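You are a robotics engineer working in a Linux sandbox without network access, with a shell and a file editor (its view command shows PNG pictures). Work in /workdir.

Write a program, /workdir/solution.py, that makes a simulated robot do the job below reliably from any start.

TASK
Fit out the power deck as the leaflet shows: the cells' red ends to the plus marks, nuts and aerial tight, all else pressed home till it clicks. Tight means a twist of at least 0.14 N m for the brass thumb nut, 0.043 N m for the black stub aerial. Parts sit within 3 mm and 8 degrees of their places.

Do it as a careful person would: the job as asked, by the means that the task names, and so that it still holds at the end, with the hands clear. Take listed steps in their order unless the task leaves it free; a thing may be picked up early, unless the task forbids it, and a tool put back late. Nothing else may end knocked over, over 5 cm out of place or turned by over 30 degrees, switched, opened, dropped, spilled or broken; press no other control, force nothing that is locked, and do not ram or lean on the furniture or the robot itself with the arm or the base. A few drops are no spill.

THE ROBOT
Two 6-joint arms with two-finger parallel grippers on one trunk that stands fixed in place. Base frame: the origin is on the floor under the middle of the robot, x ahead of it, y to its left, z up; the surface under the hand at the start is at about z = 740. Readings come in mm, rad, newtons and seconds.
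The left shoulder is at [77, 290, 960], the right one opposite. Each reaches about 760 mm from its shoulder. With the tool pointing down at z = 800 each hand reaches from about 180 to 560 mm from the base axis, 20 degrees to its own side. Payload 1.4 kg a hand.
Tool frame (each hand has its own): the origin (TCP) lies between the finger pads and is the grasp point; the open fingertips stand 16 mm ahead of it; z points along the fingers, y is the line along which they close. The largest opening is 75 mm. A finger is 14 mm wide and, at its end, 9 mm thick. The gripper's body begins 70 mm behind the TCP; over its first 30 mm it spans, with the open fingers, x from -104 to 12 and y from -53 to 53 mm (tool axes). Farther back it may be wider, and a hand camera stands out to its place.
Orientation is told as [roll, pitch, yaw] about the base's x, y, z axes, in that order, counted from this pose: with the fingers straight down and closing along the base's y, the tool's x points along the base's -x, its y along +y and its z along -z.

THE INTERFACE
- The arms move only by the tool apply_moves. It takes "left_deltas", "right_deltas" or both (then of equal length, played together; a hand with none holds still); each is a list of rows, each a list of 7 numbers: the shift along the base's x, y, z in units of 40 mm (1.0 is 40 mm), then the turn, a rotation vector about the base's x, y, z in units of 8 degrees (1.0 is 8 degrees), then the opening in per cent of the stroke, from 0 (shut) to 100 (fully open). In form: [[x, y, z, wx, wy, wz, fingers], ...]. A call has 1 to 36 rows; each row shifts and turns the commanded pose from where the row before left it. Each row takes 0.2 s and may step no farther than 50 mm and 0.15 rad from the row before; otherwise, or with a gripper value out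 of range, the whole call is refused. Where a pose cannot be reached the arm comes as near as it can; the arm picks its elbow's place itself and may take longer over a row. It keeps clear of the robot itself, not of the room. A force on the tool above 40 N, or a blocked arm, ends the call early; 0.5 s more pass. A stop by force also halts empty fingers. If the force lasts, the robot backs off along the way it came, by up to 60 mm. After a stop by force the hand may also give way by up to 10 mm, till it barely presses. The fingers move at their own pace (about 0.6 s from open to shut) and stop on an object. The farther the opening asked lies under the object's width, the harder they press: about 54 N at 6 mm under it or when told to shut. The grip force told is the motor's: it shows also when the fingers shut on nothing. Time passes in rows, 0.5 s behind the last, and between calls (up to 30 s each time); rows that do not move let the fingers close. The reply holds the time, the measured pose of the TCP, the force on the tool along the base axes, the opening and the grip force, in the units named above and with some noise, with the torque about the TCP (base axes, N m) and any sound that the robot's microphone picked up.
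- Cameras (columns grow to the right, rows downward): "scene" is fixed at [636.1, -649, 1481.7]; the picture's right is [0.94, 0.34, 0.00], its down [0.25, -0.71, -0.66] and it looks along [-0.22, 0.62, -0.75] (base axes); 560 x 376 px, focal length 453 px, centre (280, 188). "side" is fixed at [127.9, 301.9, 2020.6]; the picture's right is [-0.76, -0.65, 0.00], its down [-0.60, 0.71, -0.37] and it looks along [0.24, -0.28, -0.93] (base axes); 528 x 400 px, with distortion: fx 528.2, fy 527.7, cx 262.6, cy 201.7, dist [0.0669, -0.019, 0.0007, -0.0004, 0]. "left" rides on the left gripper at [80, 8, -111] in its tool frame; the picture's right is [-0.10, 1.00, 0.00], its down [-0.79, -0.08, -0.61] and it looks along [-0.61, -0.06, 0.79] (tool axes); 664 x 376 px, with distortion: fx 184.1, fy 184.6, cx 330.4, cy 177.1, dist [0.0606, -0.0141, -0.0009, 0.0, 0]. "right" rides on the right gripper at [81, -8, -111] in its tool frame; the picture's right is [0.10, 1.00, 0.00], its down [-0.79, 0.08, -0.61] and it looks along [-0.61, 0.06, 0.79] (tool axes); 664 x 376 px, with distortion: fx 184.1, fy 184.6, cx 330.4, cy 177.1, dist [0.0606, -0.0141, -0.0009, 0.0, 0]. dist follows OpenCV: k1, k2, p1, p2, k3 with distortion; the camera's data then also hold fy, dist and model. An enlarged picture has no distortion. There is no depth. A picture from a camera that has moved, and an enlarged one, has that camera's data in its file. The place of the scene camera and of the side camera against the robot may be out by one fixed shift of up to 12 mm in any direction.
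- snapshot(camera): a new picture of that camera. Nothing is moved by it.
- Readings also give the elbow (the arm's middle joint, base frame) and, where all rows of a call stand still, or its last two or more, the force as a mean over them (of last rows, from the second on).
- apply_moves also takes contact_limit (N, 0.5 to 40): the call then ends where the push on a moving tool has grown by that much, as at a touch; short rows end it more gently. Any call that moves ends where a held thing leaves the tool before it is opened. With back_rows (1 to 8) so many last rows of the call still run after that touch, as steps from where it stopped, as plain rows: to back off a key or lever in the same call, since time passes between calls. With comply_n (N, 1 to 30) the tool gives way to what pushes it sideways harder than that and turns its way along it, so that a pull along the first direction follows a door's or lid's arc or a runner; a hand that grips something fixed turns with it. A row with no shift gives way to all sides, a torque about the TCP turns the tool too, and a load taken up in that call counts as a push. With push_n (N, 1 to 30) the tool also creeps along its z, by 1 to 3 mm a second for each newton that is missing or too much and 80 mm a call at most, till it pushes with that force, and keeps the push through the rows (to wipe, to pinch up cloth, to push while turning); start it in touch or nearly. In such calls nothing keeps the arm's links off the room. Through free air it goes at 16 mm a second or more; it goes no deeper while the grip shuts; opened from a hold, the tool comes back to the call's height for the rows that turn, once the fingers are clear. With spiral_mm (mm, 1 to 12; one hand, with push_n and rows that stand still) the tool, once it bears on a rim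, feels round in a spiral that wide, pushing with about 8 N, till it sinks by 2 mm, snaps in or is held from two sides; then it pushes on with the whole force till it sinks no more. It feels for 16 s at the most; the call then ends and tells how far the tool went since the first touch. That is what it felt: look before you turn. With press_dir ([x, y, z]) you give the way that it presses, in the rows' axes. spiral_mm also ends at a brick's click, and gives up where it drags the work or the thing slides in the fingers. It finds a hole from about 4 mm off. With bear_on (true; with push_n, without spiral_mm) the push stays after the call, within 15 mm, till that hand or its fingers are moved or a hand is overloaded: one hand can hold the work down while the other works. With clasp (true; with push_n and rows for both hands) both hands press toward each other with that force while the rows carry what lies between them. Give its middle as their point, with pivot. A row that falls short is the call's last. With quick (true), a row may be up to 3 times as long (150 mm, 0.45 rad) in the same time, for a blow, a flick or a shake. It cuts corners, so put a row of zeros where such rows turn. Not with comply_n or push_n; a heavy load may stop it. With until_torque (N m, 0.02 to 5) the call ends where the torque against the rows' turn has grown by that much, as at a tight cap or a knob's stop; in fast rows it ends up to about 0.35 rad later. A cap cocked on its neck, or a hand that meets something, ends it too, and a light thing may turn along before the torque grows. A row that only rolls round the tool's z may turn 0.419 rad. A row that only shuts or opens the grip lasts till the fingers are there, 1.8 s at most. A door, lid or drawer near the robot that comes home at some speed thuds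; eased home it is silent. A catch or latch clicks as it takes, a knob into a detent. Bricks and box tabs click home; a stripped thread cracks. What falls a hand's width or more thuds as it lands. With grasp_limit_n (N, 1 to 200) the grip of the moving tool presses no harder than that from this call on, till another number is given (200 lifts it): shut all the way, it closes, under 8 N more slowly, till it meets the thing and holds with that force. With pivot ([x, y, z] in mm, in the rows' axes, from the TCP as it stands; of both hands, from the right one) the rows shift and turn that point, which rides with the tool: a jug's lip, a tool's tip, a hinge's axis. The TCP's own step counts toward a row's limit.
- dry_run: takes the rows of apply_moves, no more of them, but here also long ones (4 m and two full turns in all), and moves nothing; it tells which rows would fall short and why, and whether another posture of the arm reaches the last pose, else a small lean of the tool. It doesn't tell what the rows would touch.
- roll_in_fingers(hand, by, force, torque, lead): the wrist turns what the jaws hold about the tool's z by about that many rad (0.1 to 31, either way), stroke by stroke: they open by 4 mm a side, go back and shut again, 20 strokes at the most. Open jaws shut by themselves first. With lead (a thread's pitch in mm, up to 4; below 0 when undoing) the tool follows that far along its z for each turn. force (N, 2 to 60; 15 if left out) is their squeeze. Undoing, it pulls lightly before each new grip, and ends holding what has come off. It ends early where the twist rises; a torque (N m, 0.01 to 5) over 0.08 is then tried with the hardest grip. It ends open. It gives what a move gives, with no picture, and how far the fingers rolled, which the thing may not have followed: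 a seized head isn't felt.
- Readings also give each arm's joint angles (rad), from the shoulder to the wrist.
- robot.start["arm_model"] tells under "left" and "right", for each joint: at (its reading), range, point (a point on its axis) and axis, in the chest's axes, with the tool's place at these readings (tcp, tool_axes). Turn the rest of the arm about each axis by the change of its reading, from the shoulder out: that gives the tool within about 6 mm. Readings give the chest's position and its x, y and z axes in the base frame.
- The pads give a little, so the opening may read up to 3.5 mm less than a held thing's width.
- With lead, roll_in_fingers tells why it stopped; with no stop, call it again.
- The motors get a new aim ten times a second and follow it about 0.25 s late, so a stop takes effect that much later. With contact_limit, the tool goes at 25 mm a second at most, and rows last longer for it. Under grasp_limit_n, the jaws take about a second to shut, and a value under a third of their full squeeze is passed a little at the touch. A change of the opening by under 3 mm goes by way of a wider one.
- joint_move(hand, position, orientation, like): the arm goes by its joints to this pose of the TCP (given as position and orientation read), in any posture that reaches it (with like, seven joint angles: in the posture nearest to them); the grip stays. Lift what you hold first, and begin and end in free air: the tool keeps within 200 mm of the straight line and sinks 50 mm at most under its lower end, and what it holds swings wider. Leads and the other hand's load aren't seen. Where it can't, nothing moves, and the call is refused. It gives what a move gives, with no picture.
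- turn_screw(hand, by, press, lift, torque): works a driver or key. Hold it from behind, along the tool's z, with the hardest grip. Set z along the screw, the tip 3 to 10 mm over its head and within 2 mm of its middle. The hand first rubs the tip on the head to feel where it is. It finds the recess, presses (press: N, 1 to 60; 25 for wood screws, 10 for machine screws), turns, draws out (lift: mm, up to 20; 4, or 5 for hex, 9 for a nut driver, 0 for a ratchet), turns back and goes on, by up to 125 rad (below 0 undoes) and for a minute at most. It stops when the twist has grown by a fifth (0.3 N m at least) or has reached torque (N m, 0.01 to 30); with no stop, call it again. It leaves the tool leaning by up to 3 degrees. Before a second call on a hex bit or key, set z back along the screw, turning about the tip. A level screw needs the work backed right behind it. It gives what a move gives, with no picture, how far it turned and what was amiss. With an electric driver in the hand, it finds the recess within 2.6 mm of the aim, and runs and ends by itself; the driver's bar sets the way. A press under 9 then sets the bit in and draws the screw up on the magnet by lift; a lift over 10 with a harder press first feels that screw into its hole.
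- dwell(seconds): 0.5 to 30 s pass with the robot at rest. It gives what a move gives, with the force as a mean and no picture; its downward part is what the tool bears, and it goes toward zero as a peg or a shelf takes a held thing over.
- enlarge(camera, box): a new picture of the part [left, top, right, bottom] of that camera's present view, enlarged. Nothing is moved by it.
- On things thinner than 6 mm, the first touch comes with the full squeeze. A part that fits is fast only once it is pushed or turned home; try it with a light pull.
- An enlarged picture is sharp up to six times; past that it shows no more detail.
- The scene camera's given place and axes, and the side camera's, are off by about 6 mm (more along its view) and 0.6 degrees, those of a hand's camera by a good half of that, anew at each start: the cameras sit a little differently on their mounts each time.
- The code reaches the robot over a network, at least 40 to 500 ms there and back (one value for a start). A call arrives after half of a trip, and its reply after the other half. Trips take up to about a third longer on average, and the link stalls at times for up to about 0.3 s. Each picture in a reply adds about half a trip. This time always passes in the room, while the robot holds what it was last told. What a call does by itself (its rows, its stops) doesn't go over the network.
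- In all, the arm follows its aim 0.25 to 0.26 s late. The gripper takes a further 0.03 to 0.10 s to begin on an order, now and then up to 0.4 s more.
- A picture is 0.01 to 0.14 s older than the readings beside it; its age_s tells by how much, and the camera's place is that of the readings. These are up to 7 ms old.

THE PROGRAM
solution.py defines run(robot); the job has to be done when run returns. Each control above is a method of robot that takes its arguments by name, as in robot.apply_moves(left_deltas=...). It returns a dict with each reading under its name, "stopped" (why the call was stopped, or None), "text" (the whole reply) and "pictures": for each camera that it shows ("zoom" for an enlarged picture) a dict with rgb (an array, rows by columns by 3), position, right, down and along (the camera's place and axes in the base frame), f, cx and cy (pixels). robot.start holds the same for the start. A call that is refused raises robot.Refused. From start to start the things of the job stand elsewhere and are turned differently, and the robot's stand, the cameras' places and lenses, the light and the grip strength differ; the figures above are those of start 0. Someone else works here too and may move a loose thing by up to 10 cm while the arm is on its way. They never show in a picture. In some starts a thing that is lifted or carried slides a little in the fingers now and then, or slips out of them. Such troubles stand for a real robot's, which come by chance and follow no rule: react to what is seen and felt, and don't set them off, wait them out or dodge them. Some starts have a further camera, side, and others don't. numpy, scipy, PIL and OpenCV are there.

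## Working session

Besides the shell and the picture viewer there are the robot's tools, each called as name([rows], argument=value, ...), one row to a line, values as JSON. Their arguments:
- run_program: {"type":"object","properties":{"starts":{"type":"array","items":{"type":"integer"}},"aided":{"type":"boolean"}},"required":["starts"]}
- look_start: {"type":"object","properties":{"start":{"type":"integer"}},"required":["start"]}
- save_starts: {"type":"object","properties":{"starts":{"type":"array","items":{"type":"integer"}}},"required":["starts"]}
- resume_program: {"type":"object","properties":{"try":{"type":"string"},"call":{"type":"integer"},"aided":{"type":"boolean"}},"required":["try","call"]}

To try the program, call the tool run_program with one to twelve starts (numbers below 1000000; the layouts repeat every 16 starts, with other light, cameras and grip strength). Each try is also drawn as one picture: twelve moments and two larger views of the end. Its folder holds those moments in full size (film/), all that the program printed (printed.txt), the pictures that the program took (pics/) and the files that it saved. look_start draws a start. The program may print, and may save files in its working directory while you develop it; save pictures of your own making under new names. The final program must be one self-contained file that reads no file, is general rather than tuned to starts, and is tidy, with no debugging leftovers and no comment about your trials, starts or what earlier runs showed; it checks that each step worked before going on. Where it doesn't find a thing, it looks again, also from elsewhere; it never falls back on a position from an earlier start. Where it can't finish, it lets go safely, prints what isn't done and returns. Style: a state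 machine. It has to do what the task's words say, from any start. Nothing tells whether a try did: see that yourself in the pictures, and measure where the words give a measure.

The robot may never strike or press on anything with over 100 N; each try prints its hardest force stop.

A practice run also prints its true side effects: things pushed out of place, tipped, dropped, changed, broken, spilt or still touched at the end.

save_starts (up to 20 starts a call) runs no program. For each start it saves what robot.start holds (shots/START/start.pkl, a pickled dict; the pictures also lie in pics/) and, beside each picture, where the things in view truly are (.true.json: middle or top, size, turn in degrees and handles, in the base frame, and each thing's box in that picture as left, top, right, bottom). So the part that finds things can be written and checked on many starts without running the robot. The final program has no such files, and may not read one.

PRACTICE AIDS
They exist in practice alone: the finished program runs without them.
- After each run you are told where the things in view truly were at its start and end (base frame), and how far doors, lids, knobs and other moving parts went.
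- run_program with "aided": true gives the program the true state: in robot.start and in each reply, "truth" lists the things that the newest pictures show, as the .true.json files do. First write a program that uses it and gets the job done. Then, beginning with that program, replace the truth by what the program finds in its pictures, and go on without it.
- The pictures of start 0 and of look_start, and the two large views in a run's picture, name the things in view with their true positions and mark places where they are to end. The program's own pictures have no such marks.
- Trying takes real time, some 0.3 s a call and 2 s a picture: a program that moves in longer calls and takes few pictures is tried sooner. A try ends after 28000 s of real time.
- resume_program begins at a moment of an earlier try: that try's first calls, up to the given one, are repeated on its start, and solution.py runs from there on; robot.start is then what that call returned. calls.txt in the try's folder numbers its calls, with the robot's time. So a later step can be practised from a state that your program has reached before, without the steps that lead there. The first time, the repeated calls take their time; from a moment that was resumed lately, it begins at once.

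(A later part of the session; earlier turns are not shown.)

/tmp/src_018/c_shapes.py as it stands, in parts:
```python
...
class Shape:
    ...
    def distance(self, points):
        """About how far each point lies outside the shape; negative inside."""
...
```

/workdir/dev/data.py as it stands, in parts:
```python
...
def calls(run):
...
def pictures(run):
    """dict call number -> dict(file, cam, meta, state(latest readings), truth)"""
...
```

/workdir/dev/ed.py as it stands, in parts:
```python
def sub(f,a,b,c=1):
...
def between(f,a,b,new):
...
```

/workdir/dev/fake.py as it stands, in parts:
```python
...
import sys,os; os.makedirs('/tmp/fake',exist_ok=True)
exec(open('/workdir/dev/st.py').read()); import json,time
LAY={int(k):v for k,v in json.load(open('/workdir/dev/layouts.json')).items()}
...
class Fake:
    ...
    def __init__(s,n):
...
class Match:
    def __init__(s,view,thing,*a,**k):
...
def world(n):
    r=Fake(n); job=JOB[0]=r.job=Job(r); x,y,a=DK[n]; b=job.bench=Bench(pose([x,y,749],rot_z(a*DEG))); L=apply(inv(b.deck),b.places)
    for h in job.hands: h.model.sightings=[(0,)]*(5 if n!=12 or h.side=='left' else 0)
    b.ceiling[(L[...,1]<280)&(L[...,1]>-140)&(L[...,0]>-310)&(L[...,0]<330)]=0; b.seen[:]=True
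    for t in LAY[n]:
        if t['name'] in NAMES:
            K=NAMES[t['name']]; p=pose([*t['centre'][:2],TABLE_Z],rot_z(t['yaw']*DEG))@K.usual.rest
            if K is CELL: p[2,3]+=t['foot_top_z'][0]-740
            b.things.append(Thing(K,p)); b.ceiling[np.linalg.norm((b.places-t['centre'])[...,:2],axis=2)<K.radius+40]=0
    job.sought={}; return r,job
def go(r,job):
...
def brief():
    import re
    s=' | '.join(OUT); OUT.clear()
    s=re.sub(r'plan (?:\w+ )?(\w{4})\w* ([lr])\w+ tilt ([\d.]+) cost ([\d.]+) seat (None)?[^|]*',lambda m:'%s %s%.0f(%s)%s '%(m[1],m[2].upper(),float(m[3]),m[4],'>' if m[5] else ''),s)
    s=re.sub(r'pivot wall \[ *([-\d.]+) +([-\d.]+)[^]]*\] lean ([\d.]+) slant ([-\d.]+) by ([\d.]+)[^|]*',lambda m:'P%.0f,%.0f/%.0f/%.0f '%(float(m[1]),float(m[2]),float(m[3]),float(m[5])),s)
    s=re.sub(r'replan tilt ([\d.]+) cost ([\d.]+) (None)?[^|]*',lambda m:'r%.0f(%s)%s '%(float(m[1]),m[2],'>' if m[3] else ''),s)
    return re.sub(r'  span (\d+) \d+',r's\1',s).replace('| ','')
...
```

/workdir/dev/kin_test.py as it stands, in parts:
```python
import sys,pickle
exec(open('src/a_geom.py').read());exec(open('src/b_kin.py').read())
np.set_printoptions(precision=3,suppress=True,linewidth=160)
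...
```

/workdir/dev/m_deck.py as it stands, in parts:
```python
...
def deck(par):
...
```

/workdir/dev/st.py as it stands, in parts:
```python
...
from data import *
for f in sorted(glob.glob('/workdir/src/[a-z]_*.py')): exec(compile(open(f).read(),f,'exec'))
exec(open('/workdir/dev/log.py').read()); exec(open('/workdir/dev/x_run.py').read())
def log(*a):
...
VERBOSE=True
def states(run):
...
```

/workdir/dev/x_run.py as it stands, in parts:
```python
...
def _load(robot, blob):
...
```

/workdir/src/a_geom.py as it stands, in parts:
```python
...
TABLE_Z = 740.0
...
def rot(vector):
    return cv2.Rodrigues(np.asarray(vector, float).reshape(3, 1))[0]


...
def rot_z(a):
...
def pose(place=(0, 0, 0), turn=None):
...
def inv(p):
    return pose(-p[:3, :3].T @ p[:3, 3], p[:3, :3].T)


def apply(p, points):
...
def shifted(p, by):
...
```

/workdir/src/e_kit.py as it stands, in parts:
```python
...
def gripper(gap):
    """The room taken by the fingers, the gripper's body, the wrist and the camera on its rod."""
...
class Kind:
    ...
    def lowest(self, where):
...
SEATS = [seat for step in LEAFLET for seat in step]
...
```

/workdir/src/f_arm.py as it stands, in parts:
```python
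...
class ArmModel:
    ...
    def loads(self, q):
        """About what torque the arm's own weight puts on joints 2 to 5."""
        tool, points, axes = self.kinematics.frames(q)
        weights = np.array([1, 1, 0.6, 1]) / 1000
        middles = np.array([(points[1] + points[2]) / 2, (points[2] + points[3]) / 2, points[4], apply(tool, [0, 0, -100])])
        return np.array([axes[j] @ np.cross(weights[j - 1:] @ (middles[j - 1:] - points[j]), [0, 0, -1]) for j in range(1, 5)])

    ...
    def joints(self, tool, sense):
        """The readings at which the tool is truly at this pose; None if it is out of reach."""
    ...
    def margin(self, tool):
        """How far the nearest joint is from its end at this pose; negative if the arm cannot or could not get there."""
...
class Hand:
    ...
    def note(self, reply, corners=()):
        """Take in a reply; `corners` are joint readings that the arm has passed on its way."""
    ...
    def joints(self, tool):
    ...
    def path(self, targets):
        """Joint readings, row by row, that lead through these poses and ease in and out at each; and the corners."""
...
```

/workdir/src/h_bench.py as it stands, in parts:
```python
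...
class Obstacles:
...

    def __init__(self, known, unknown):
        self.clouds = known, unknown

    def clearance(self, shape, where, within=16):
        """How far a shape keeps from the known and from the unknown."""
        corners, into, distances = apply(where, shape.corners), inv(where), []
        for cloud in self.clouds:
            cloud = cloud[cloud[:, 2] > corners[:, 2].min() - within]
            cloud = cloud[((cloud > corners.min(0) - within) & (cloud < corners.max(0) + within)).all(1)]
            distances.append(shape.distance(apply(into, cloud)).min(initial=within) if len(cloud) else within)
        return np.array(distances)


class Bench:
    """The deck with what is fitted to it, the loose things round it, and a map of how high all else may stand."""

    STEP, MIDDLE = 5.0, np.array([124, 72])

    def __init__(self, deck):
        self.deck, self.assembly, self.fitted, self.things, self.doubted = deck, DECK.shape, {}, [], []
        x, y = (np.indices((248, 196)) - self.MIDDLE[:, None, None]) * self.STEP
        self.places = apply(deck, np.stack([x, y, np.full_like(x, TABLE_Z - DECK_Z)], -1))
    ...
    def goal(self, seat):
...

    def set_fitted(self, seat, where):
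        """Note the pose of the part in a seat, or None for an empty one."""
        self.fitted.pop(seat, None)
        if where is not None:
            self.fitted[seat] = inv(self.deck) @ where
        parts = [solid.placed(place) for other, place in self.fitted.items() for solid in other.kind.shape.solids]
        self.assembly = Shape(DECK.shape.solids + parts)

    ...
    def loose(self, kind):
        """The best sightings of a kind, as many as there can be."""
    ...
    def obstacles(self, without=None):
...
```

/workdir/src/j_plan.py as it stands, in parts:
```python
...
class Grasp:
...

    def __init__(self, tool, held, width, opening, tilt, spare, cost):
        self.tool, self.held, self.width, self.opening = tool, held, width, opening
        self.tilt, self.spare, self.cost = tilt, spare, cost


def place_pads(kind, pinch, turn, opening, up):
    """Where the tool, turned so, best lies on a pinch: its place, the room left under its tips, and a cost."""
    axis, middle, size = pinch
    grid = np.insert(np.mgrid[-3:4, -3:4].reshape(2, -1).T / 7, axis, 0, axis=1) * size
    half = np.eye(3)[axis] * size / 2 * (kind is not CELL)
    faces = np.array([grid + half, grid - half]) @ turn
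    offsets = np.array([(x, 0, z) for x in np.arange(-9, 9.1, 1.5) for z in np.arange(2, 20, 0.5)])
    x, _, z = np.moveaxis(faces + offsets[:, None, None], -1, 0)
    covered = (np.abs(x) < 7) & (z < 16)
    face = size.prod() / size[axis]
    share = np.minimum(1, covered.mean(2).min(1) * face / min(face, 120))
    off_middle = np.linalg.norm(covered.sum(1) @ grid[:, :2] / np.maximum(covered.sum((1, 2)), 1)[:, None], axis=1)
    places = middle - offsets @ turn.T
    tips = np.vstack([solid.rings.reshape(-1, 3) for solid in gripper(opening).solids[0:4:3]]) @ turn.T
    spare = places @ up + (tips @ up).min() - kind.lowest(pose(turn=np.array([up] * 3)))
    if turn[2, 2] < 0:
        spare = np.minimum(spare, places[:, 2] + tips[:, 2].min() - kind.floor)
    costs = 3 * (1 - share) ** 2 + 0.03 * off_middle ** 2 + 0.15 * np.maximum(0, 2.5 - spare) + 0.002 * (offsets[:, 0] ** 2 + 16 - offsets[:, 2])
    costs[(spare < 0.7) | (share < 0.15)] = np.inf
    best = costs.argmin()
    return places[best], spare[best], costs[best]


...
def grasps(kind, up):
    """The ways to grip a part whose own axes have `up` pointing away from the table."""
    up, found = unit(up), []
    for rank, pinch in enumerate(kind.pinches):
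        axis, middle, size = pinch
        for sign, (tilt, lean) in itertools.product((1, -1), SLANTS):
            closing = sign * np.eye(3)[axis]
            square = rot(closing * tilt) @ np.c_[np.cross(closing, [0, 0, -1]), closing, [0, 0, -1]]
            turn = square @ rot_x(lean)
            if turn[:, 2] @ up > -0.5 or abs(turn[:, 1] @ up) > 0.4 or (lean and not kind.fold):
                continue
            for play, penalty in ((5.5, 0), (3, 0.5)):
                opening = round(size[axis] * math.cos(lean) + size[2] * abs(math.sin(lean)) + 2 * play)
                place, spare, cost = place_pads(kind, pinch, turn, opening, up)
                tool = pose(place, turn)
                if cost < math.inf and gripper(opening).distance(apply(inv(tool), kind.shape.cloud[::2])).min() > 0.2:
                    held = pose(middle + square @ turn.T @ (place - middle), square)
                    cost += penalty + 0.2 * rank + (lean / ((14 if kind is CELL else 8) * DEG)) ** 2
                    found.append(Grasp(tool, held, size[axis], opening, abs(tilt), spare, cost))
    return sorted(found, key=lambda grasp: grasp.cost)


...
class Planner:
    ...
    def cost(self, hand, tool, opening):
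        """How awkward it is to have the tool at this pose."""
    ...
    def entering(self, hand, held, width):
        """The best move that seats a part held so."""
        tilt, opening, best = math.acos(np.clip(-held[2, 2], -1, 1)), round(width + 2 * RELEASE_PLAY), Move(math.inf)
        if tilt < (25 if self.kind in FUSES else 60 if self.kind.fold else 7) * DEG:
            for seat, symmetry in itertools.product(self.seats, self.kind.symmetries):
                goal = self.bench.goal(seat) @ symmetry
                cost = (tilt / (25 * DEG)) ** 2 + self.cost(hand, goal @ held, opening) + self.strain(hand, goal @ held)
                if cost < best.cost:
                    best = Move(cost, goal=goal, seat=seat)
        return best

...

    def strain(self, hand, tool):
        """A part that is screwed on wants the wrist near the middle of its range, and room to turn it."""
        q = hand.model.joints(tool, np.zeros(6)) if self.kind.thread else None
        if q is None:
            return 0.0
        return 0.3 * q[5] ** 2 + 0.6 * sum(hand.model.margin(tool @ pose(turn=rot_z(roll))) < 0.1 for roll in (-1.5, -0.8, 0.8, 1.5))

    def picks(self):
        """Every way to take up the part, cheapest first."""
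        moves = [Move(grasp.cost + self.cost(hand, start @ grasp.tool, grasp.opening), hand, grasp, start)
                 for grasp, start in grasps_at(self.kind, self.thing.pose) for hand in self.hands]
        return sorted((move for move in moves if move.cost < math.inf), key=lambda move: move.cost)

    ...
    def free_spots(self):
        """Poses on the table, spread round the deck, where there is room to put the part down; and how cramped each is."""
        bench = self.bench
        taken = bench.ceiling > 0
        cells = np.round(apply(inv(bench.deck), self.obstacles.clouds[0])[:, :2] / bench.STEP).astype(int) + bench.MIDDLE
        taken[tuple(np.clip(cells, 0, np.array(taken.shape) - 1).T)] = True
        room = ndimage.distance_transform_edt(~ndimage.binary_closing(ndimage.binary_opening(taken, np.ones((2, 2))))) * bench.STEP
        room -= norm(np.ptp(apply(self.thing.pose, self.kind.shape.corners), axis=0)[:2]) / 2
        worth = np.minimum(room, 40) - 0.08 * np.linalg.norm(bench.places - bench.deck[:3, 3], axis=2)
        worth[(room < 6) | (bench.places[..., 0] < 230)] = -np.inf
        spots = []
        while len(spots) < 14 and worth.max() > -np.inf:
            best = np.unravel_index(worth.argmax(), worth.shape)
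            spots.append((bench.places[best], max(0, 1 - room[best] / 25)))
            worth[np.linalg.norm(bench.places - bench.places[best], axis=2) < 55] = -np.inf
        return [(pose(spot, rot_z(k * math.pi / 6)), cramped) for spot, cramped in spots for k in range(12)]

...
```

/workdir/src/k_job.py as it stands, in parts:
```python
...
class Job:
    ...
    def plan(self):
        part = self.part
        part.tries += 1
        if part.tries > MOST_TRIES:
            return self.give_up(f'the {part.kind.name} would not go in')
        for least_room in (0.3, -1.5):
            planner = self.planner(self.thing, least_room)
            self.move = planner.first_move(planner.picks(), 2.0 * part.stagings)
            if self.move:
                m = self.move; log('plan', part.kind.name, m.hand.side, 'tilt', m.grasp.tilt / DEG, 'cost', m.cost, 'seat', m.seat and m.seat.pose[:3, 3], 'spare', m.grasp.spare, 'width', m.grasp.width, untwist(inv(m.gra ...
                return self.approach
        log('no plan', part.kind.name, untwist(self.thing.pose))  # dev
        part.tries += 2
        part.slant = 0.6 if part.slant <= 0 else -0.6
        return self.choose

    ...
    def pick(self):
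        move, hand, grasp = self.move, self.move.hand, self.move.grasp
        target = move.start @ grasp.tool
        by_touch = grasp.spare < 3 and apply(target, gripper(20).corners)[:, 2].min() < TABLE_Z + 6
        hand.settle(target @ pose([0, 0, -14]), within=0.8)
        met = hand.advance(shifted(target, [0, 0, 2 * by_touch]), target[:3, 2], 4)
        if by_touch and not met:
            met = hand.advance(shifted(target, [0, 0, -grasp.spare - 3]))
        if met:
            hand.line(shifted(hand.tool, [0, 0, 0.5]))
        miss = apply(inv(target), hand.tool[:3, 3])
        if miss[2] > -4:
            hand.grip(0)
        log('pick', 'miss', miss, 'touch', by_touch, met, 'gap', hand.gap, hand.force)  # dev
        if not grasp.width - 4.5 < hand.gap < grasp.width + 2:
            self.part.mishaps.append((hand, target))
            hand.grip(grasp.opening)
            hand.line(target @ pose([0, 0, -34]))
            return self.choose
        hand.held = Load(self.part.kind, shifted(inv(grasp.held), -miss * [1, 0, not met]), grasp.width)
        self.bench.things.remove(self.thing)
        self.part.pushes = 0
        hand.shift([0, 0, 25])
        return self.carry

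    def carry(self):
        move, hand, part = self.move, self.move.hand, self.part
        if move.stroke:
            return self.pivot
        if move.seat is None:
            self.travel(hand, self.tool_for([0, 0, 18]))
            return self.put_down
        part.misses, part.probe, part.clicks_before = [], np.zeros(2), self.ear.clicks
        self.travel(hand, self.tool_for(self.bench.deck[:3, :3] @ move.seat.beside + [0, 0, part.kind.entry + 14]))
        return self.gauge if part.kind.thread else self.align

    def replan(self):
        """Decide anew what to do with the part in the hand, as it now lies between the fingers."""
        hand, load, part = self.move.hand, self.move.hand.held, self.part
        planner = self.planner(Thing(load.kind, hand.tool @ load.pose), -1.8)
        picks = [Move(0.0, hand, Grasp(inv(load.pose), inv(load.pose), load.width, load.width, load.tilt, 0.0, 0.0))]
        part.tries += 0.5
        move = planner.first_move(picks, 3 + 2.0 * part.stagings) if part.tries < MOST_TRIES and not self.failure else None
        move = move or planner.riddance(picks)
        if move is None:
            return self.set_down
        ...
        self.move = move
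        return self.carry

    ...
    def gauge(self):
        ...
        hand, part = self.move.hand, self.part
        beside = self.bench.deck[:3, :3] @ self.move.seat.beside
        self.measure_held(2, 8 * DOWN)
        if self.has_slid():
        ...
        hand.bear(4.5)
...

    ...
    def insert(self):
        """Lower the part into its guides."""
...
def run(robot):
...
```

```bash
cd /workdir && cat > /tmp/e1.py <<'EOF'
import sys; sys.path.insert(0,'/workdir/dev')
from ed import *
sub('src/j_plan.py','''self.cost(hand, goal @ held, opening) + self.strain(hand, goal @ held)''','''self.cost(hand, goal @ held, opening) + self.strain(hand, goal @ held, seat)''')
between('src/j_plan.py','    def strain(','    def picks(','''    def strain(self, hand, tool, seat):
        """A part that is screwed on wants the wrist near the middle of its range, and room to turn it."""
        if not self.kind.thread:
            return 0.0
        if min(hand.model.margin(shifted(tool, by)) for by in (0, self.bench.beside(seat) + [0, 0, 30])) < 0.02:
            return math.inf
        cramped = sum(hand.model.margin(tool @ pose(turn=rot_z(roll))) < 0.1 for roll in (-1.5, -0.8, 0.8, 1.5))
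        return 0.3 * hand.model.joints(tool, np.zeros(6))[5] ** 2 + 0.6 * cramped

''')
sub('src/h_bench.py','''    def set_fitted(self''','''    def beside(self, seat):
        """The shift from a seat to a free spot as high."""
        return self.deck[:3, :3] @ seat.beside

    def set_fitted(self''')
sub('src/k_job.py','self.bench.deck[:3, :3] @ move.seat.beside','self.bench.beside(move.seat)')
sub('src/k_job.py','self.bench.deck[:3, :3] @ self.move.seat.beside','self.bench.beside(self.move.seat)')
sub('dev/fake.py','''    job.sought={}; return r,job''','''    only=os.environ.get('ONLY')
    if only:
        first=min(i for i,s in enumerate(SEATS) if any(w in s.kind.name for w in only.split(',')))
        for s in SEATS[:first]: b.things.remove(b.loose(s.kind)[0]); b.set_fitted(s,b.goal(s))
        Job.empty_seats=property(lambda j:[s for s in SEATS if s not in j.bench.fitted and any(w in s.kind.name for w in only.split(','))])
    job.sought={}; return r,job''')
EOF
cat dev/ed.py; python3 /tmp/e1.py; grep -n "def strain" -A10 src/j_plan.py | head -14; ONLY=receiver V=1 python3 dev/fake.py 1 | cut -c1-170 | head -60
```

```text
def sub(f,a,b,c=1):
    f='/workdir/'+f; s=open(f).read(); assert a in s,(f,a); open(f,'w').write(s.replace(a,b,c))
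def between(f,a,b,new):
    f='/workdir/'+f; s=open(f).read(); i=s.index(a); j=s.index(b,i) if b else len(s); open(f,'w').write(s[:i]+new+s[j:])
180:    def strain(self, hand, tool, seat):
181-        """A part that is screwed on wants the wrist near the middle of its range, and room to turn it."""
182-        if not self.kind.thread:
183-            return 0.0
184-        if min(hand.model.margin(shifted(tool, by)) for by in (0, self.bench.beside(seat) + [0, 0, 30])) < 0.02:
185-            return math.inf
186-        cramped = sum(hand.model.margin(tool @ pose(turn=rot_z(roll))) < 0.1 for roll in (-1.5, -0.8, 0.8, 1.5))
187-        return 0.3 * hand.model.joints(tool, np.zeros(6))[5] ** 2 + 0.6 * cramped
188-
189-    def picks(self):
190-        """Every way to take up the part, cheapest first."""
1 route right [0]
route left [0]
plan receiver right tilt 15.0 cost 0.7 seat [ 30. -33.   0.] spare 2.1 width 35.7 [ 3.7   0.   22.21] 0.3
route left [0]
route right [26, 0]
close 0.9 0.9 [0. 0. 0. 0. 0. 0.] lowest 0.0
pick miss [1.4  0.08 4.93] touch True False gap 34.7 [0. 0. 0.]
route right [38, 0]
held 0.9 0.9 [ 0.  0. -0. -0. -0. -0.] 34.7 False
replan tilt 15.0 cost 2.7006493 [ 30. -33.   0.] False
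route right [0]
held 0.9 0.9 [ 0. -0.  0.  0. -0.  0.] 34.7 False
align [-0.   -0.03  8.98  0.    0.   -0.  ] [0. 0.]
held 0.9 0.9 [ 0.  0.  0. -0.  0.  0.] 34.7 False
align [-0.   -0.03 -0.02  0.   -0.   -0.  ] [0. 0.]
  at [ 0.08 -0.01 -0.25] [-0.  0. -0.] F [0.   0.   4.23] lag [ 0.    0.   -1.25]
   said  snap
    push 17.0 [0.   0.   9.17] [ 0.   0.  -2.7] 34.7
  pressed True -0.3 [0.   0.   9.17]
  result receiver 0.9 [0. 0. 0.] [0. 0. 0.] True
route left [0]
route right [9, 0] calls 30 rows 174 t 71 None 0 10s
```

```bash
cd /workdir && cat > /tmp/e1.py <<'EOF'
import sys; sys.path.insert(0,'/workdir/dev')
from ed import *
sub('src/j_plan.py','''    def __init__(self, tool, held, width, opening, tilt, spare, cost):
        self.tool, self.held, self.width, self.opening = tool, held, width, opening
        self.tilt, self.spare, self.cost = tilt, spare, cost''','''    def __init__(self, tool, held, width, opening, tilt, cost):
        self.tool, self.held, self.width, self.opening, self.tilt, self.cost = tool, held, width, opening, tilt, cost''')
sub('src/j_plan.py','''"""Where the tool, turned so, best lies on a pinch: its place, the room left under its tips, and a cost."""''','''"""Where the tool, turned so, best lies on a pinch, and the cost of that."""''')
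sub('src/j_plan.py','''    best = costs.argmin()
    return places[best], spare[best], costs[best]''','''    return places[costs.argmin()], costs.min()''')
sub('src/j_plan.py','place, spare, cost = place_pads','place, cost = place_pads')
sub('src/j_plan.py','abs(tilt), spare, cost))','abs(tilt), cost))')
sub('src/k_job.py','load.tilt, 0.0, 0.0))]','load.tilt, 0.0))]')
sub('src/k_job.py',"'spare', m.grasp.spare, ","")
sub('src/k_job.py','''        by_touch = grasp.spare < 3 and apply(target, gripper(20).corners)[:, 2].min() < TABLE_Z + 6
''','''        foot = self.part.kind.lowest(move.start)
        spare = apply(target, gripper(grasp.opening).corners)[:, 2].min() - foot
        by_touch = spare < 3 and foot < TABLE_Z + 5
''')
sub('src/k_job.py','-grasp.spare - 3','-spare - 3')
EOF
python3 /tmp/e1.py; cat > /tmp/p.py <<'EOF'
import sys; sys.argv=['x']
__name__='m'
exec(open('/workdir/dev/fake.py').read())
import cProfile,pstats
r,job=world(1)
cProfile.run('go(r,job)','/tmp/prof'); print(brief())
pstats.Stats('/tmp/prof').sort_stats('cumulative').print_stats(32)
EOF
python3 /tmp/p.py | cut -c1-150 | grep -v "^$" | sed 's#/workdir/src/##'
```

```text
boar L0(0.5) plan thumb nut left tilt 0.0 cost 0.4 seat [98.   0.   9.7] width 22.2 [ 0.  0. 28.] 0.3 s28 plan thumb nut left tilt 0.0 cost 0.4 seat [
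Mon Dec 21 13:47:17 2026    /tmp/prof
         22152728 function calls (22145440 primitive calls) in 197.701 seconds
   Ordered by: cumulative time
   List reduced from 481 to 32 due to restriction <32>
   ncalls  tottime  percall  cumtime  percall filename:lineno(function)
        1    0.000    0.000  197.701  197.701 {built-in method builtins.exec}
        1    0.000    0.000  197.700  197.700 <string>:1(<module>)
        1    0.006    0.006  197.700  197.700 <string>:58(go)
       17    0.007    0.000  136.281    8.017 k_job.py:254(plan)
    35933    1.919    0.000   73.566    0.002 j_plan.py:123(cost)
       17    0.389    0.023   68.270    4.016 j_plan.py:187(picks)
       19    0.001    0.000   67.813    3.569 j_plan.py:251(first_move)
     3133    0.012    0.000   66.074    0.021 j_plan.py:166(seating)
    10537   19.430    0.002   60.266    0.006 h_bench.py:13(clearance)
        3    0.027    0.009   49.991   16.664 j_plan.py:228(staged)
     2648    0.007    0.000   48.263    0.018 j_plan.py:255(<lambda>)
      168    0.365    0.002   41.177    0.245 j_plan.py:141(stroke)
    14691    5.986    0.000   32.555    0.002 c_shapes.py:145(distance)
    48876    3.834    0.000   32.214    0.001 f_arm.py:49(margin)
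       20    0.005    0.000   29.080    1.454 j_plan.py:64(grasps_at)
       12    1.011    0.084   29.074    2.423 j_plan.py:41(grasps)
       56    0.004    0.000   26.174    0.467 k_job.py:60(travel)
     3303    0.187    0.000   24.733    0.007 j_plan.py:155(entering)
    14747   23.355    0.002   23.355    0.002 {method 'reduceat' of 'numpy.ufunc' objects}
     5592   12.559    0.002   22.251    0.004 j_plan.py:19(place_pads)
    13519    0.323    0.000   22.242    0.002 f_arm.py:38(bend)
     4154    0.110    0.000   21.642    0.005 j_plan.py:178(strain)
   312821    1.262    0.000   21.561    0.000 a_geom.py:20(rot)
       67    0.124    0.002   21.272    0.317 i_move.py:18(route)
    13519    1.788    0.000   21.007    0.002 f_arm.py:31(loads)
    57082    4.698    0.000   19.455    0.000 b_kin.py:44(inverse)
   312821   19.087    0.000   19.087    0.000 {Rodrigues}
    22315    3.290    0.000   18.373    0.001 b_kin.py:32(frames)
     4774    0.124    0.000   18.119    0.004 f_arm.py:44(joints)
       19    0.003    0.000   17.821    0.938 j_plan.py:193(direct)
       18    0.001    0.000   15.662    0.870 k_job.py:234(choose)
       17    0.003    0.000   15.540    0.914 k_job.py:71(look_at)
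```

```bash
cd /workdir && cat src/c_shapes.py | sed -n 1,150p
```

```text
# ---------------------------------------------------------------------------
# Shapes: things are made of convex solids whose edges may be rounded
# ---------------------------------------------------------------------------

PALETTE = np.array([(215, 212, 200), (230, 230, 235), (180, 185, 195), (88, 95, 110), (55, 58, 68), (36, 37, 42),
                    (200, 165, 65), (205, 165, 30), (190, 50, 55), (215, 115, 45), (30, 115, 75), (55, 150, 165),
                    (45, 85, 195), (110, 50, 150), (160, 125, 85)])
(CREAM, WHITE, STEEL, GREY, SLATE, BLACK,
 BRASS, YELLOW, RED, ORANGE, GREEN, TEAL,
 BLUE, PURPLE, WOOD) = range(len(PALETTE))


class Solid:
    """The hull of two rings of corners, grown all round by `rounding`."""

    def __init__(self, lower, upper, colour, rounding=0.0, smooth=False, trust=1.0, crease=0.4):
        self.rings = np.array([lower, upper], float)
        if self.normals()[-1] @ (self.rings[1].mean(0) - self.rings[0].mean(0)) < 0:
            self.rings = self.rings[:, ::-1]
        self.colour, self.rounding, self.smooth = colour, rounding, smooth
        self.trust, self.crease = trust, crease

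    def placed(self, where):
        return Solid(*apply(where, self.rings), self.colour, self.rounding, self.smooth, self.trust, self.crease)

    def normals(self):
        """Outward normals of the sides, then of the lower and the upper end."""
        lower, upper = self.rings
        ahead, above = np.roll(lower, -1, 0), np.roll(upper, -1, 0)
        sides = np.cross(above - lower, upper - ahead)
        ends = [np.cross(ring - ring[0], np.roll(ring, -1, 0) - ring[0]).sum(0) for ring in self.rings]
        normals = np.vstack([sides, -ends[0], ends[1]])
        return normals / np.linalg.norm(normals, axis=1, keepdims=True)

    def faces(self):
        lower, upper = self.rings
        return [*np.stack([lower, np.roll(lower, -1, 0), np.roll(upper, -1, 0), upper], 1), lower, upper]


def box(x, y, width, depth, z0, z1, colour, rounding=0.0, **look):
    corners = np.array([[-1, -1], [1, -1], [1, 1], [-1, 1]]) * [width / 2 - rounding, depth / 2 - rounding] + [x, y]
    return Solid(*(np.c_[corners, np.full(4, z)] for z in (z0 + rounding, z1 - rounding)), colour, rounding, **look)


def cylinder(x, y, diameter, z0, z1, colour, rounding=0.0, top=None, sides=24, **look):
    angles = np.arange(sides) * 2 * math.pi / sides
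    circle = np.c_[np.cos(angles), np.sin(angles)] / math.cos(math.pi / sides) ** 0.6
    rings = [np.c_[circle * (d / 2 - rounding) + [x, y], np.full(sides, z)]
             for d, z in ((diameter, z0 + rounding), (top or diameter, z1 - rounding))]
    return Solid(*rings, colour, rounding, smooth=True, **look)


def socket(x, y, width, depth, z0, z1, colour, wall=2.5, lead=1.2, **look):
    """Four walls round a hole, bevelled at its mouth."""
    section = [(0, z0), (0, z1), (wall - lead, z1), (wall, z1 - lead), (wall, z0)]
    mitres = [[(x + i * (width / 2 - inset), y + j * (depth / 2 - inset), z) for inset, z in section]
              for i, j in ((-1, -1), (1, -1), (1, 1), (-1, 1))]
    return [Solid(mitres[k - 1], mitres[k], colour, **look) for k in range(4)]


def patch(x, y, width, depth, z, colour, trust=1.0):
    """A flat mark on a level face."""
    return box(x, y, width, depth, z, z + 0.02, colour, trust=trust, crease=0)


def spot(x, y, diameter, z, colour, trust=1.0):
    """A round mark or hole on a level face."""
    return cylinder(x, y, diameter, z, z + 0.02, colour, trust=trust, crease=0)


class Shape:
    """Solids in one frame, with points along their edges to be matched against pictures."""

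    def __init__(self, solids, spacing=1.2, counts=None):
        self.solids = solids
        self.corners = np.vstack([s.rings.reshape(-1, 3) for s in solids])
        self.colours = np.array([s.colour for s in solids])
        edges, planes, self.first_plane = [], [], []
        for index, solid in enumerate(solids):
            normals, (lower, upper) = solid.normals(), solid.rings
            n, sides = len(lower), normals[:-2]
            for a, b, other, crease in ((lower, np.roll(lower, -1, 0), normals[[-2] * n], solid.crease),
                                        (upper, np.roll(upper, -1, 0), normals[[-1] * n], solid.crease),
                                        (lower, upper, np.roll(sides, 1, 0), 0 if solid.smooth else solid.crease)):
                edges.append(np.c_[a, b, sides, other, np.tile([solid.rounding, solid.trust, crease, index], (n, 1))])
            anchors = np.vstack([lower, lower[:1], upper[:1]])
            self.first_plane.append(sum(map(len, planes)))
            planes.append(np.c_[normals, (normals * anchors).sum(1) + 0.55 * solid.rounding - 0.06])
        edges, self.planes = np.vstack(edges), np.vstack(planes)
        lengths = np.linalg.norm(edges[:, 3:6] - edges[:, :3], axis=1)
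        self.counts = np.diff(np.round(np.r_[0, np.cumsum(lengths)] / spacing)).astype(int) if counts is None else counts
        which = np.repeat(np.arange(len(edges)), self.counts)
        along = (np.arange(len(which)) - (np.cumsum(self.counts) - self.counts)[which] + 0.5) / self.counts[which]
        e = edges[which]
        self.points = e[:, :3] + (e[:, 3:6] - e[:, :3]) * along[:, None]
        self.tangents = (e[:, 3:6] - e[:, :3]) / lengths[which, None]
        self.face_a, self.face_b = e[:, 6:9], e[:, 9:12]
        self.rounding, self.trust, self.crease = e[:, 12:15].T
        self.owner = e[:, 15].astype(int)

    def cloud(self):
        """Points all over the shape, for keeping clear of it."""
        size = np.ptp(self.corners, axis=0)
        top, _ = self.surface_from(self.corners.mean(0) + [0, 0, 2000], int(size[0] * size[1] / 14))
        return np.vstack([(self.points + self.rounding[:, None] * (self.face_a + self.face_b) / 2)[::2], top])

    def edges_from(self, eye):
        """Every edge point as it shows from `eye`, its outward direction and its weight (0 if it faces away)."""
        view = eye - self.points
        sees_a, sees_b = (self.face_a * view).sum(1) > 0, (self.face_b * view).sum(1) > 0
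        middle = self.face_a + self.face_b
        middle /= np.linalg.norm(middle, axis=1, keepdims=True)
        outward = np.cross(self.tangents, view)
        outward /= np.linalg.norm(outward, axis=1, keepdims=True) * np.where((outward * middle).sum(1) < 0, -1, 1)[:, None]
        outline = sees_a != sees_b
        points = self.points + self.rounding[:, None] * np.where(outline[:, None], outward, middle)
        return points, outward, self.trust * np.where(outline, 1.0, self.crease * sees_a), outline

    def crossings(self, origins, directions, grow=0.0):
        """Where rays enter and leave each solid, in lengths of their direction vectors."""
        normals = self.planes[:, :3].T.astype(np.float32)
        room = (self.planes[:, 3] + grow).astype(np.float32) - origins.astype(np.float32) @ normals
        speed = directions.astype(np.float32) @ normals
        speed[speed == 0] = 1e-9
        when = room / speed
        return (np.maximum.reduceat(np.where(speed < 0, when, -np.inf), self.first_plane, axis=1),
                np.minimum.reduceat(np.where(speed > 0, when, np.inf), self.first_plane, axis=1))

    def surface_from(self, eye, count):
        """Points scattered over what shows from `eye`, and the solids that they lie on."""
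        low, high = self.corners.min(0), self.corners.max(0)
        rays = low + (high - low) * (np.arange(3 * count)[:, None] * [0.8191725, 0.6710436, 0.5497005] % 1) - eye
        enter, leave = self.crossings(eye[None], rays, 0.08)
        enter = np.where(enter < leave, enter, np.inf)
        hit = np.resize(np.flatnonzero(np.isfinite(enter.min(1))), count)
        return eye + rays[hit] * enter[hit].min(1, keepdims=True), enter[hit].argmin(1)

    def hides(self, points, eye, grow=0.0):
        enter, leave = self.crossings(points, eye - points, grow)
        return ((enter < leave) & (leave > 0.001) & (enter < 1)).any(1)

    def distance(self, points):
        """About how far each point lies outside the shape; negative inside."""
        outside = points.astype(np.float32) @ self.planes[:, :3].T.astype(np.float32) - self.planes[:, 3].astype(np.float32)
        return np.maximum.reduceat(outside, self.first_plane, axis=1).min(1)
```

```bash
cd /workdir && cat > /tmp/e1.py <<'EOF'
import sys; sys.path.insert(0,'/workdir/dev')
from ed import *
sub('src/a_geom.py','''    return cv2.Rodrigues(np.asarray(vector, float).reshape(3, 1))[0]
''','''    """The matrix of a rotation vector."""
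    angle = math.hypot(*vector) or 1e-12
    x, y, z = (float(part) / angle for part in vector)
    s, c = math.sin(angle), math.cos(angle)
    return np.outer([x, y, z], [x - c * x, y - c * y, z - c * z]) + [[c, -s * z, s * y], [s * z, c, -s * x], [-s * y, s * x, c]]
''')
sub('src/a_geom.py','''    return pose(-p[:3, :3].T @ p[:3, 3], p[:3, :3].T)''','''    return np.linalg.inv(p)''')
sub('src/c_shapes.py','''        outside = points.astype(np.float32) @ self.planes[:, :3].T.astype(np.float32) - self.planes[:, 3].astype(np.float32)
        return np.maximum.reduceat(outside, self.first_plane, axis=1).min(1)''','''        outside = self.planes.astype(np.float32) @ np.vstack([points.T, -np.ones(len(points))]).astype(np.float32)
        return np.min([part.max(0) for part in np.split(outside, self.first_plane[1:])], axis=0)''')
between('src/h_bench.py','    def __init__(self, known, unknown):','class Bench','''    def __init__(self, known, unknown):
        self.known = known
        self.clouds = [np.ascontiguousarray(cloud[np.argsort(cloud[:, 2])].T) for cloud in (known, unknown)]

    def clearance(self, shape, where, within=16):
        """How far a shape keeps from the known and from the unknown."""
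        corners, into, distances = apply(where, shape.corners), inv(where), []
        low, high = corners.min(0) - within, corners.max(0) + within
        for cloud in self.clouds:
            x, y, _ = cloud = cloud[:, np.searchsorted(cloud[2], low[2]):]
            near = cloud[:, (x > low[0]) & (x < high[0]) & (y > low[1]) & (y < high[1])].T
            distances.append(shape.distance(apply(into, near)).min(initial=within) if len(near) else within)
        return np.array(distances)


''')
sub('src/j_plan.py','self.obstacles.clouds[0]','self.obstacles.known')
sub('src/f_arm.py','''        return np.array([axes[j] @ np.cross(weights[j - 1:] @ (middles[j - 1:] - points[j]), [0, 0, -1]) for j in range(1, 5)])''',
'''        levers = np.array([weights[j - 1:] @ (middles[j - 1:] - points[j]) for j in range(1, 5)])
        return axes[1:5, 1] * levers[:, 0] - axes[1:5, 0] * levers[:, 1]''')
sub('dev/fake.py',r"seat (None)?[^|]*',lambda m:'%s %s",r"seat (None)?[^|]*',lambda m:'%s %s")
sub('dev/fake.py',r"r'plan (?:\w+ )?(\w{4})\w* ",r"r'plan (?:\w+ )?(\w{3,4})\w* ")
sub('dev/sum.py',r"r'plan (?:\w+ )?(\w{4})\w* ",r"r'plan (?:\w+ )?(\w{3,4})\w* ")
EOF
python3 /tmp/e1.py; python3 - <<'EOF'
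import numpy as np
a=np.array([.3,.5,.8]);l=np.array([1,2,3.])
print(a@np.cross(l,[0,0,-1]), a[1]*l[0]-a[0]*l[1])
EOF
sed -i 's/print(brief())/print(brief()[:2000])/' /tmp/p.py; OPENBLAS_NUM_THREADS=1 python3 /tmp/p.py | cut -c1-400 | grep -v "^$" | sed 's#/workdir/src/##' | head -30
```

```text
-0.09999999999999998 -0.09999999999999998
boar L0(0.5) nut L0(0.4) s28 nut L0(0.4) s29 cell R15(1.1) cell L22(1.8) clam R15(0.7) char R8(1.0) driv R0(0.0) driv L0(0.1) fuse R98(7.0)> fuse L41(3.5) P0,-55/35/35 r9(0.8) fuse L41(3.9) P0,-55/35/35 r9(0.9) rela R0(0.2) rece R8(0.6) link R0(1.1) aeri R15(3.4)> aeri L0(0.1) s29
Mon Dec 21 13:49:55 2026    /tmp/prof
         24911410 function calls (24904122 primitive calls) in 129.223 seconds
   Ordered by: cumulative time
   List reduced from 495 to 32 due to restriction <32>
   ncalls  tottime  percall  cumtime  percall filename:lineno(function)
        1    0.000    0.000  129.223  129.223 {built-in method builtins.exec}
        1    0.000    0.000  129.223  129.223 <string>:1(<module>)
        1    0.005    0.005  129.223  129.223 <string>:58(go)
       17    0.007    0.000   87.723    5.160 k_job.py:254(plan)
       17    0.335    0.020   49.338    2.902 j_plan.py:187(picks)
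       19    0.000    0.000   38.153    2.008 j_plan.py:251(first_move)
     3133    0.010    0.000   37.451    0.012 j_plan.py:166(seating)
    35933    1.492    0.000   31.993    0.001 j_plan.py:123(cost)
    48876    3.570    0.000   29.666    0.001 f_arm.py:50(margin)
       20    0.005    0.000   28.864    1.443 j_plan.py:64(grasps_at)
       12    0.931    0.078   28.858    2.405 j_plan.py:41(grasps)
        3    0.019    0.006   27.315    9.105 j_plan.py:228(staged)
     2648    0.006    0.000   26.623    0.010 j_plan.py:255(<lambda>)
     5592   12.599    0.002   22.256    0.004 j_plan.py:19(place_pads)
     3303    0.180    0.000   19.626    0.006 j_plan.py:155(entering)
     4154    0.113    0.000   17.887    0.004 j_plan.py:178(strain)
      168    0.268    0.002   17.699    0.105 j_plan.py:141(stroke)
       56    0.005    0.000   16.166    0.289 k_job.py:60(travel)
    10537    4.051    0.000   15.630    0.001 h_bench.py:14(clearance)
    57082    3.584    0.000   14.761    0.000 b_kin.py:44(inverse)
       18    0.001    0.000   13.603    0.756 k_job.py:234(choose)
   312821    6.338    0.000   13.488    0.000 a_geom.py:20(rot)
       17    0.003    0.000   13.459    0.792 k_job.py:71(look_at)
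       67    0.099    0.001   12.389    0.185 i_move.py:18(route)
```

```bash
cd /workdir && cat dev/ob.py dev/sv.py; ls runs | grep 018; ls old; grep -c observe runs/018*/dbg.txt
```

```text
exec(open('/workdir/dev/st.py').read()); VERBOSE=False
def view_at(run,k,job=None):
    """the job (arm models of a later state) with the hand at picture k"""
    cs=calls(run); S=states(run); later=[s for s in S if s[1]=='choose']
    s=([s for s in later if s[0]<k] or later[:1])[-1]; job=_load(None,s[3])[0]
    for c in cs[max(1,k-4):k]:
        if c[1]!='enlarge':
            for x in job.hands: x.note(c[3])
    h=[x for x in job.hands if x.side==cs[k][2]['camera']][0]; h.drift=np.zeros(3); p=picture_at(run,k,h.balance); h.look=lambda *a:p
    return job,h,cs[k][3].get('truth')
if __name__=='__main__':
  for run,k in (('018_start72',227),('018_start72',233),('018_start77',56),('018_start77',86),('018_start65',70),('018_start65',72),('018_start72',198)):
    job,h,tr=view_at(run,k); view,_=job.bench.view(h,None,0)
    for t in view.candidates([(BLUE_FUSE,BLUE_FUSE.usual)]):
        m=Match(view,t)
        if not m.likeness: continue
        rgb_=view.picture.rgb.reshape(-1,3)[m.inside]
        if m.rate(view.explained)>0.15: print(run,k,'cand %.2f score %.2f agree %.2f like %.2f bare %.2f around %.2f'%(t.quality,m.fit.score,m.agreement,m.likeness,view.bare.flat[m.inside].mean(),view.explained.flat[m.around].mean()),np.median(rgb_,0),'mat',np.median(view.picture.rgb[view.bare&(view.picture.rgb[...,2]>view.picture.rgb[...,0])],0),h.balance)
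# for a run and a range of calls: where a thing truly was, and what each observation found near it
import sys; sys.path.insert(0,'/workdir/dev')
from data import *
run,a,b,name=sys.argv[1],int(sys.argv[2]),int(sys.argv[3]),sys.argv[4]
cs=calls(run); obs={int(l.split()[0]):l for l in open(f'/workdir/runs/{run}/dbg.txt') if ' observe ' in l}
for n in sorted(obs):
    if a<=n<=b:
        tr=[t for t in cs[n][3]['truth'] if name in t['name']]
        if tr: print(n,obs[n].split()[2][0],[(np.round(t['centre']).astype(int).tolist(),t.get('box') or t.get('boxes')) for t in tr],re.findall(r"\('([^']*)', ([\d.]+)\)",obs[n]))
018_start64
018_start65
018_start66
018_start67
018_start68
018_start69
018_start70
018_start72
018_start73
018_start76
018_start77
018_start78
src_018
x_run_018.py
runs/018_start64/dbg.txt:30
runs/018_start65/dbg.txt:72
runs/018_start66/dbg.txt:20
runs/018_start67/dbg.txt:51
runs/018_start68/dbg.txt:20
runs/018_start69/dbg.txt:43
runs/018_start70/dbg.txt:59
runs/018_start72/dbg.txt:89
runs/018_start73/dbg.txt:102
runs/018_start76/dbg.txt:27
runs/018_start77/dbg.txt:75
runs/018_start78/dbg.txt:71
```

```bash
cd /workdir && cat > /tmp/exp.py <<'EOF'
src=open('/workdir/dev/st.py').read().replace('/workdir/src/','/workdir/old/src_018/').replace('dev/x_run.py','old/x_run_018.py')
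exec(src); VERBOSE=False
out=[]
for run in sorted(glob.glob('/workdir/runs/018*')):
    run=run.split('/')[-1]; cs=calls(run); S=states(run); P=pictures(run)
    obs=[int(l.split()[0]) for l in open(f'/workdir/runs/{run}/dbg.txt') if ' observe ' in l]
    later=[s for s in S if s[1]=='choose']; cache={}
    for k in obs[::2]:
        if k not in P: continue
        s=([s for s in later if s[0]<k] or later[:1])[-1]
        if s[0] not in cache: cache={s[0]:_load(None,s[3])[0]}
        job=cache[s[0]]
        for c in cs[max(1,k-4):k]:
            if c[1]!='enlarge':
                for x in job.hands: x.note(c[3])
        h=[x for x in job.hands if x.side==cs[k][2]['camera']][0]
        out.append(dict(run=run,k=k,side=h.side,errors=h.model.errors,cov=h.model.covariance,sightings=h.model.sightings[:12],balance=h.balance,q=h.q,sense=h.sense,gap=h.gap,deck=job.bench.deck,
            fitted=[(t.kind.name,t.pose) for t in job.bench.fitted],truth=cs[k][3].get('truth'),pic=P[k]['file'],meta=P[k]['meta'],start=int(run[9:])%16,told=h.model.told_mount))
pickle.dump(out,open('/workdir/dev/obs018.pkl','wb')); print(len(out)); print(out[0]['truth'][1])
EOF
time python3 /tmp/exp.py
```

```text
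333
{'name': 'brass thumb nut', 'centre': [280.0, 40.0, 749.0], 'size': [22.0, 22.0, 18.0], 'yaw': 147.0, 'tilt': 0, 'foot_top_z': [740.0, 758.0]}
real	0m11.372s
user	0m10.998s
sys	0m0.472s
```

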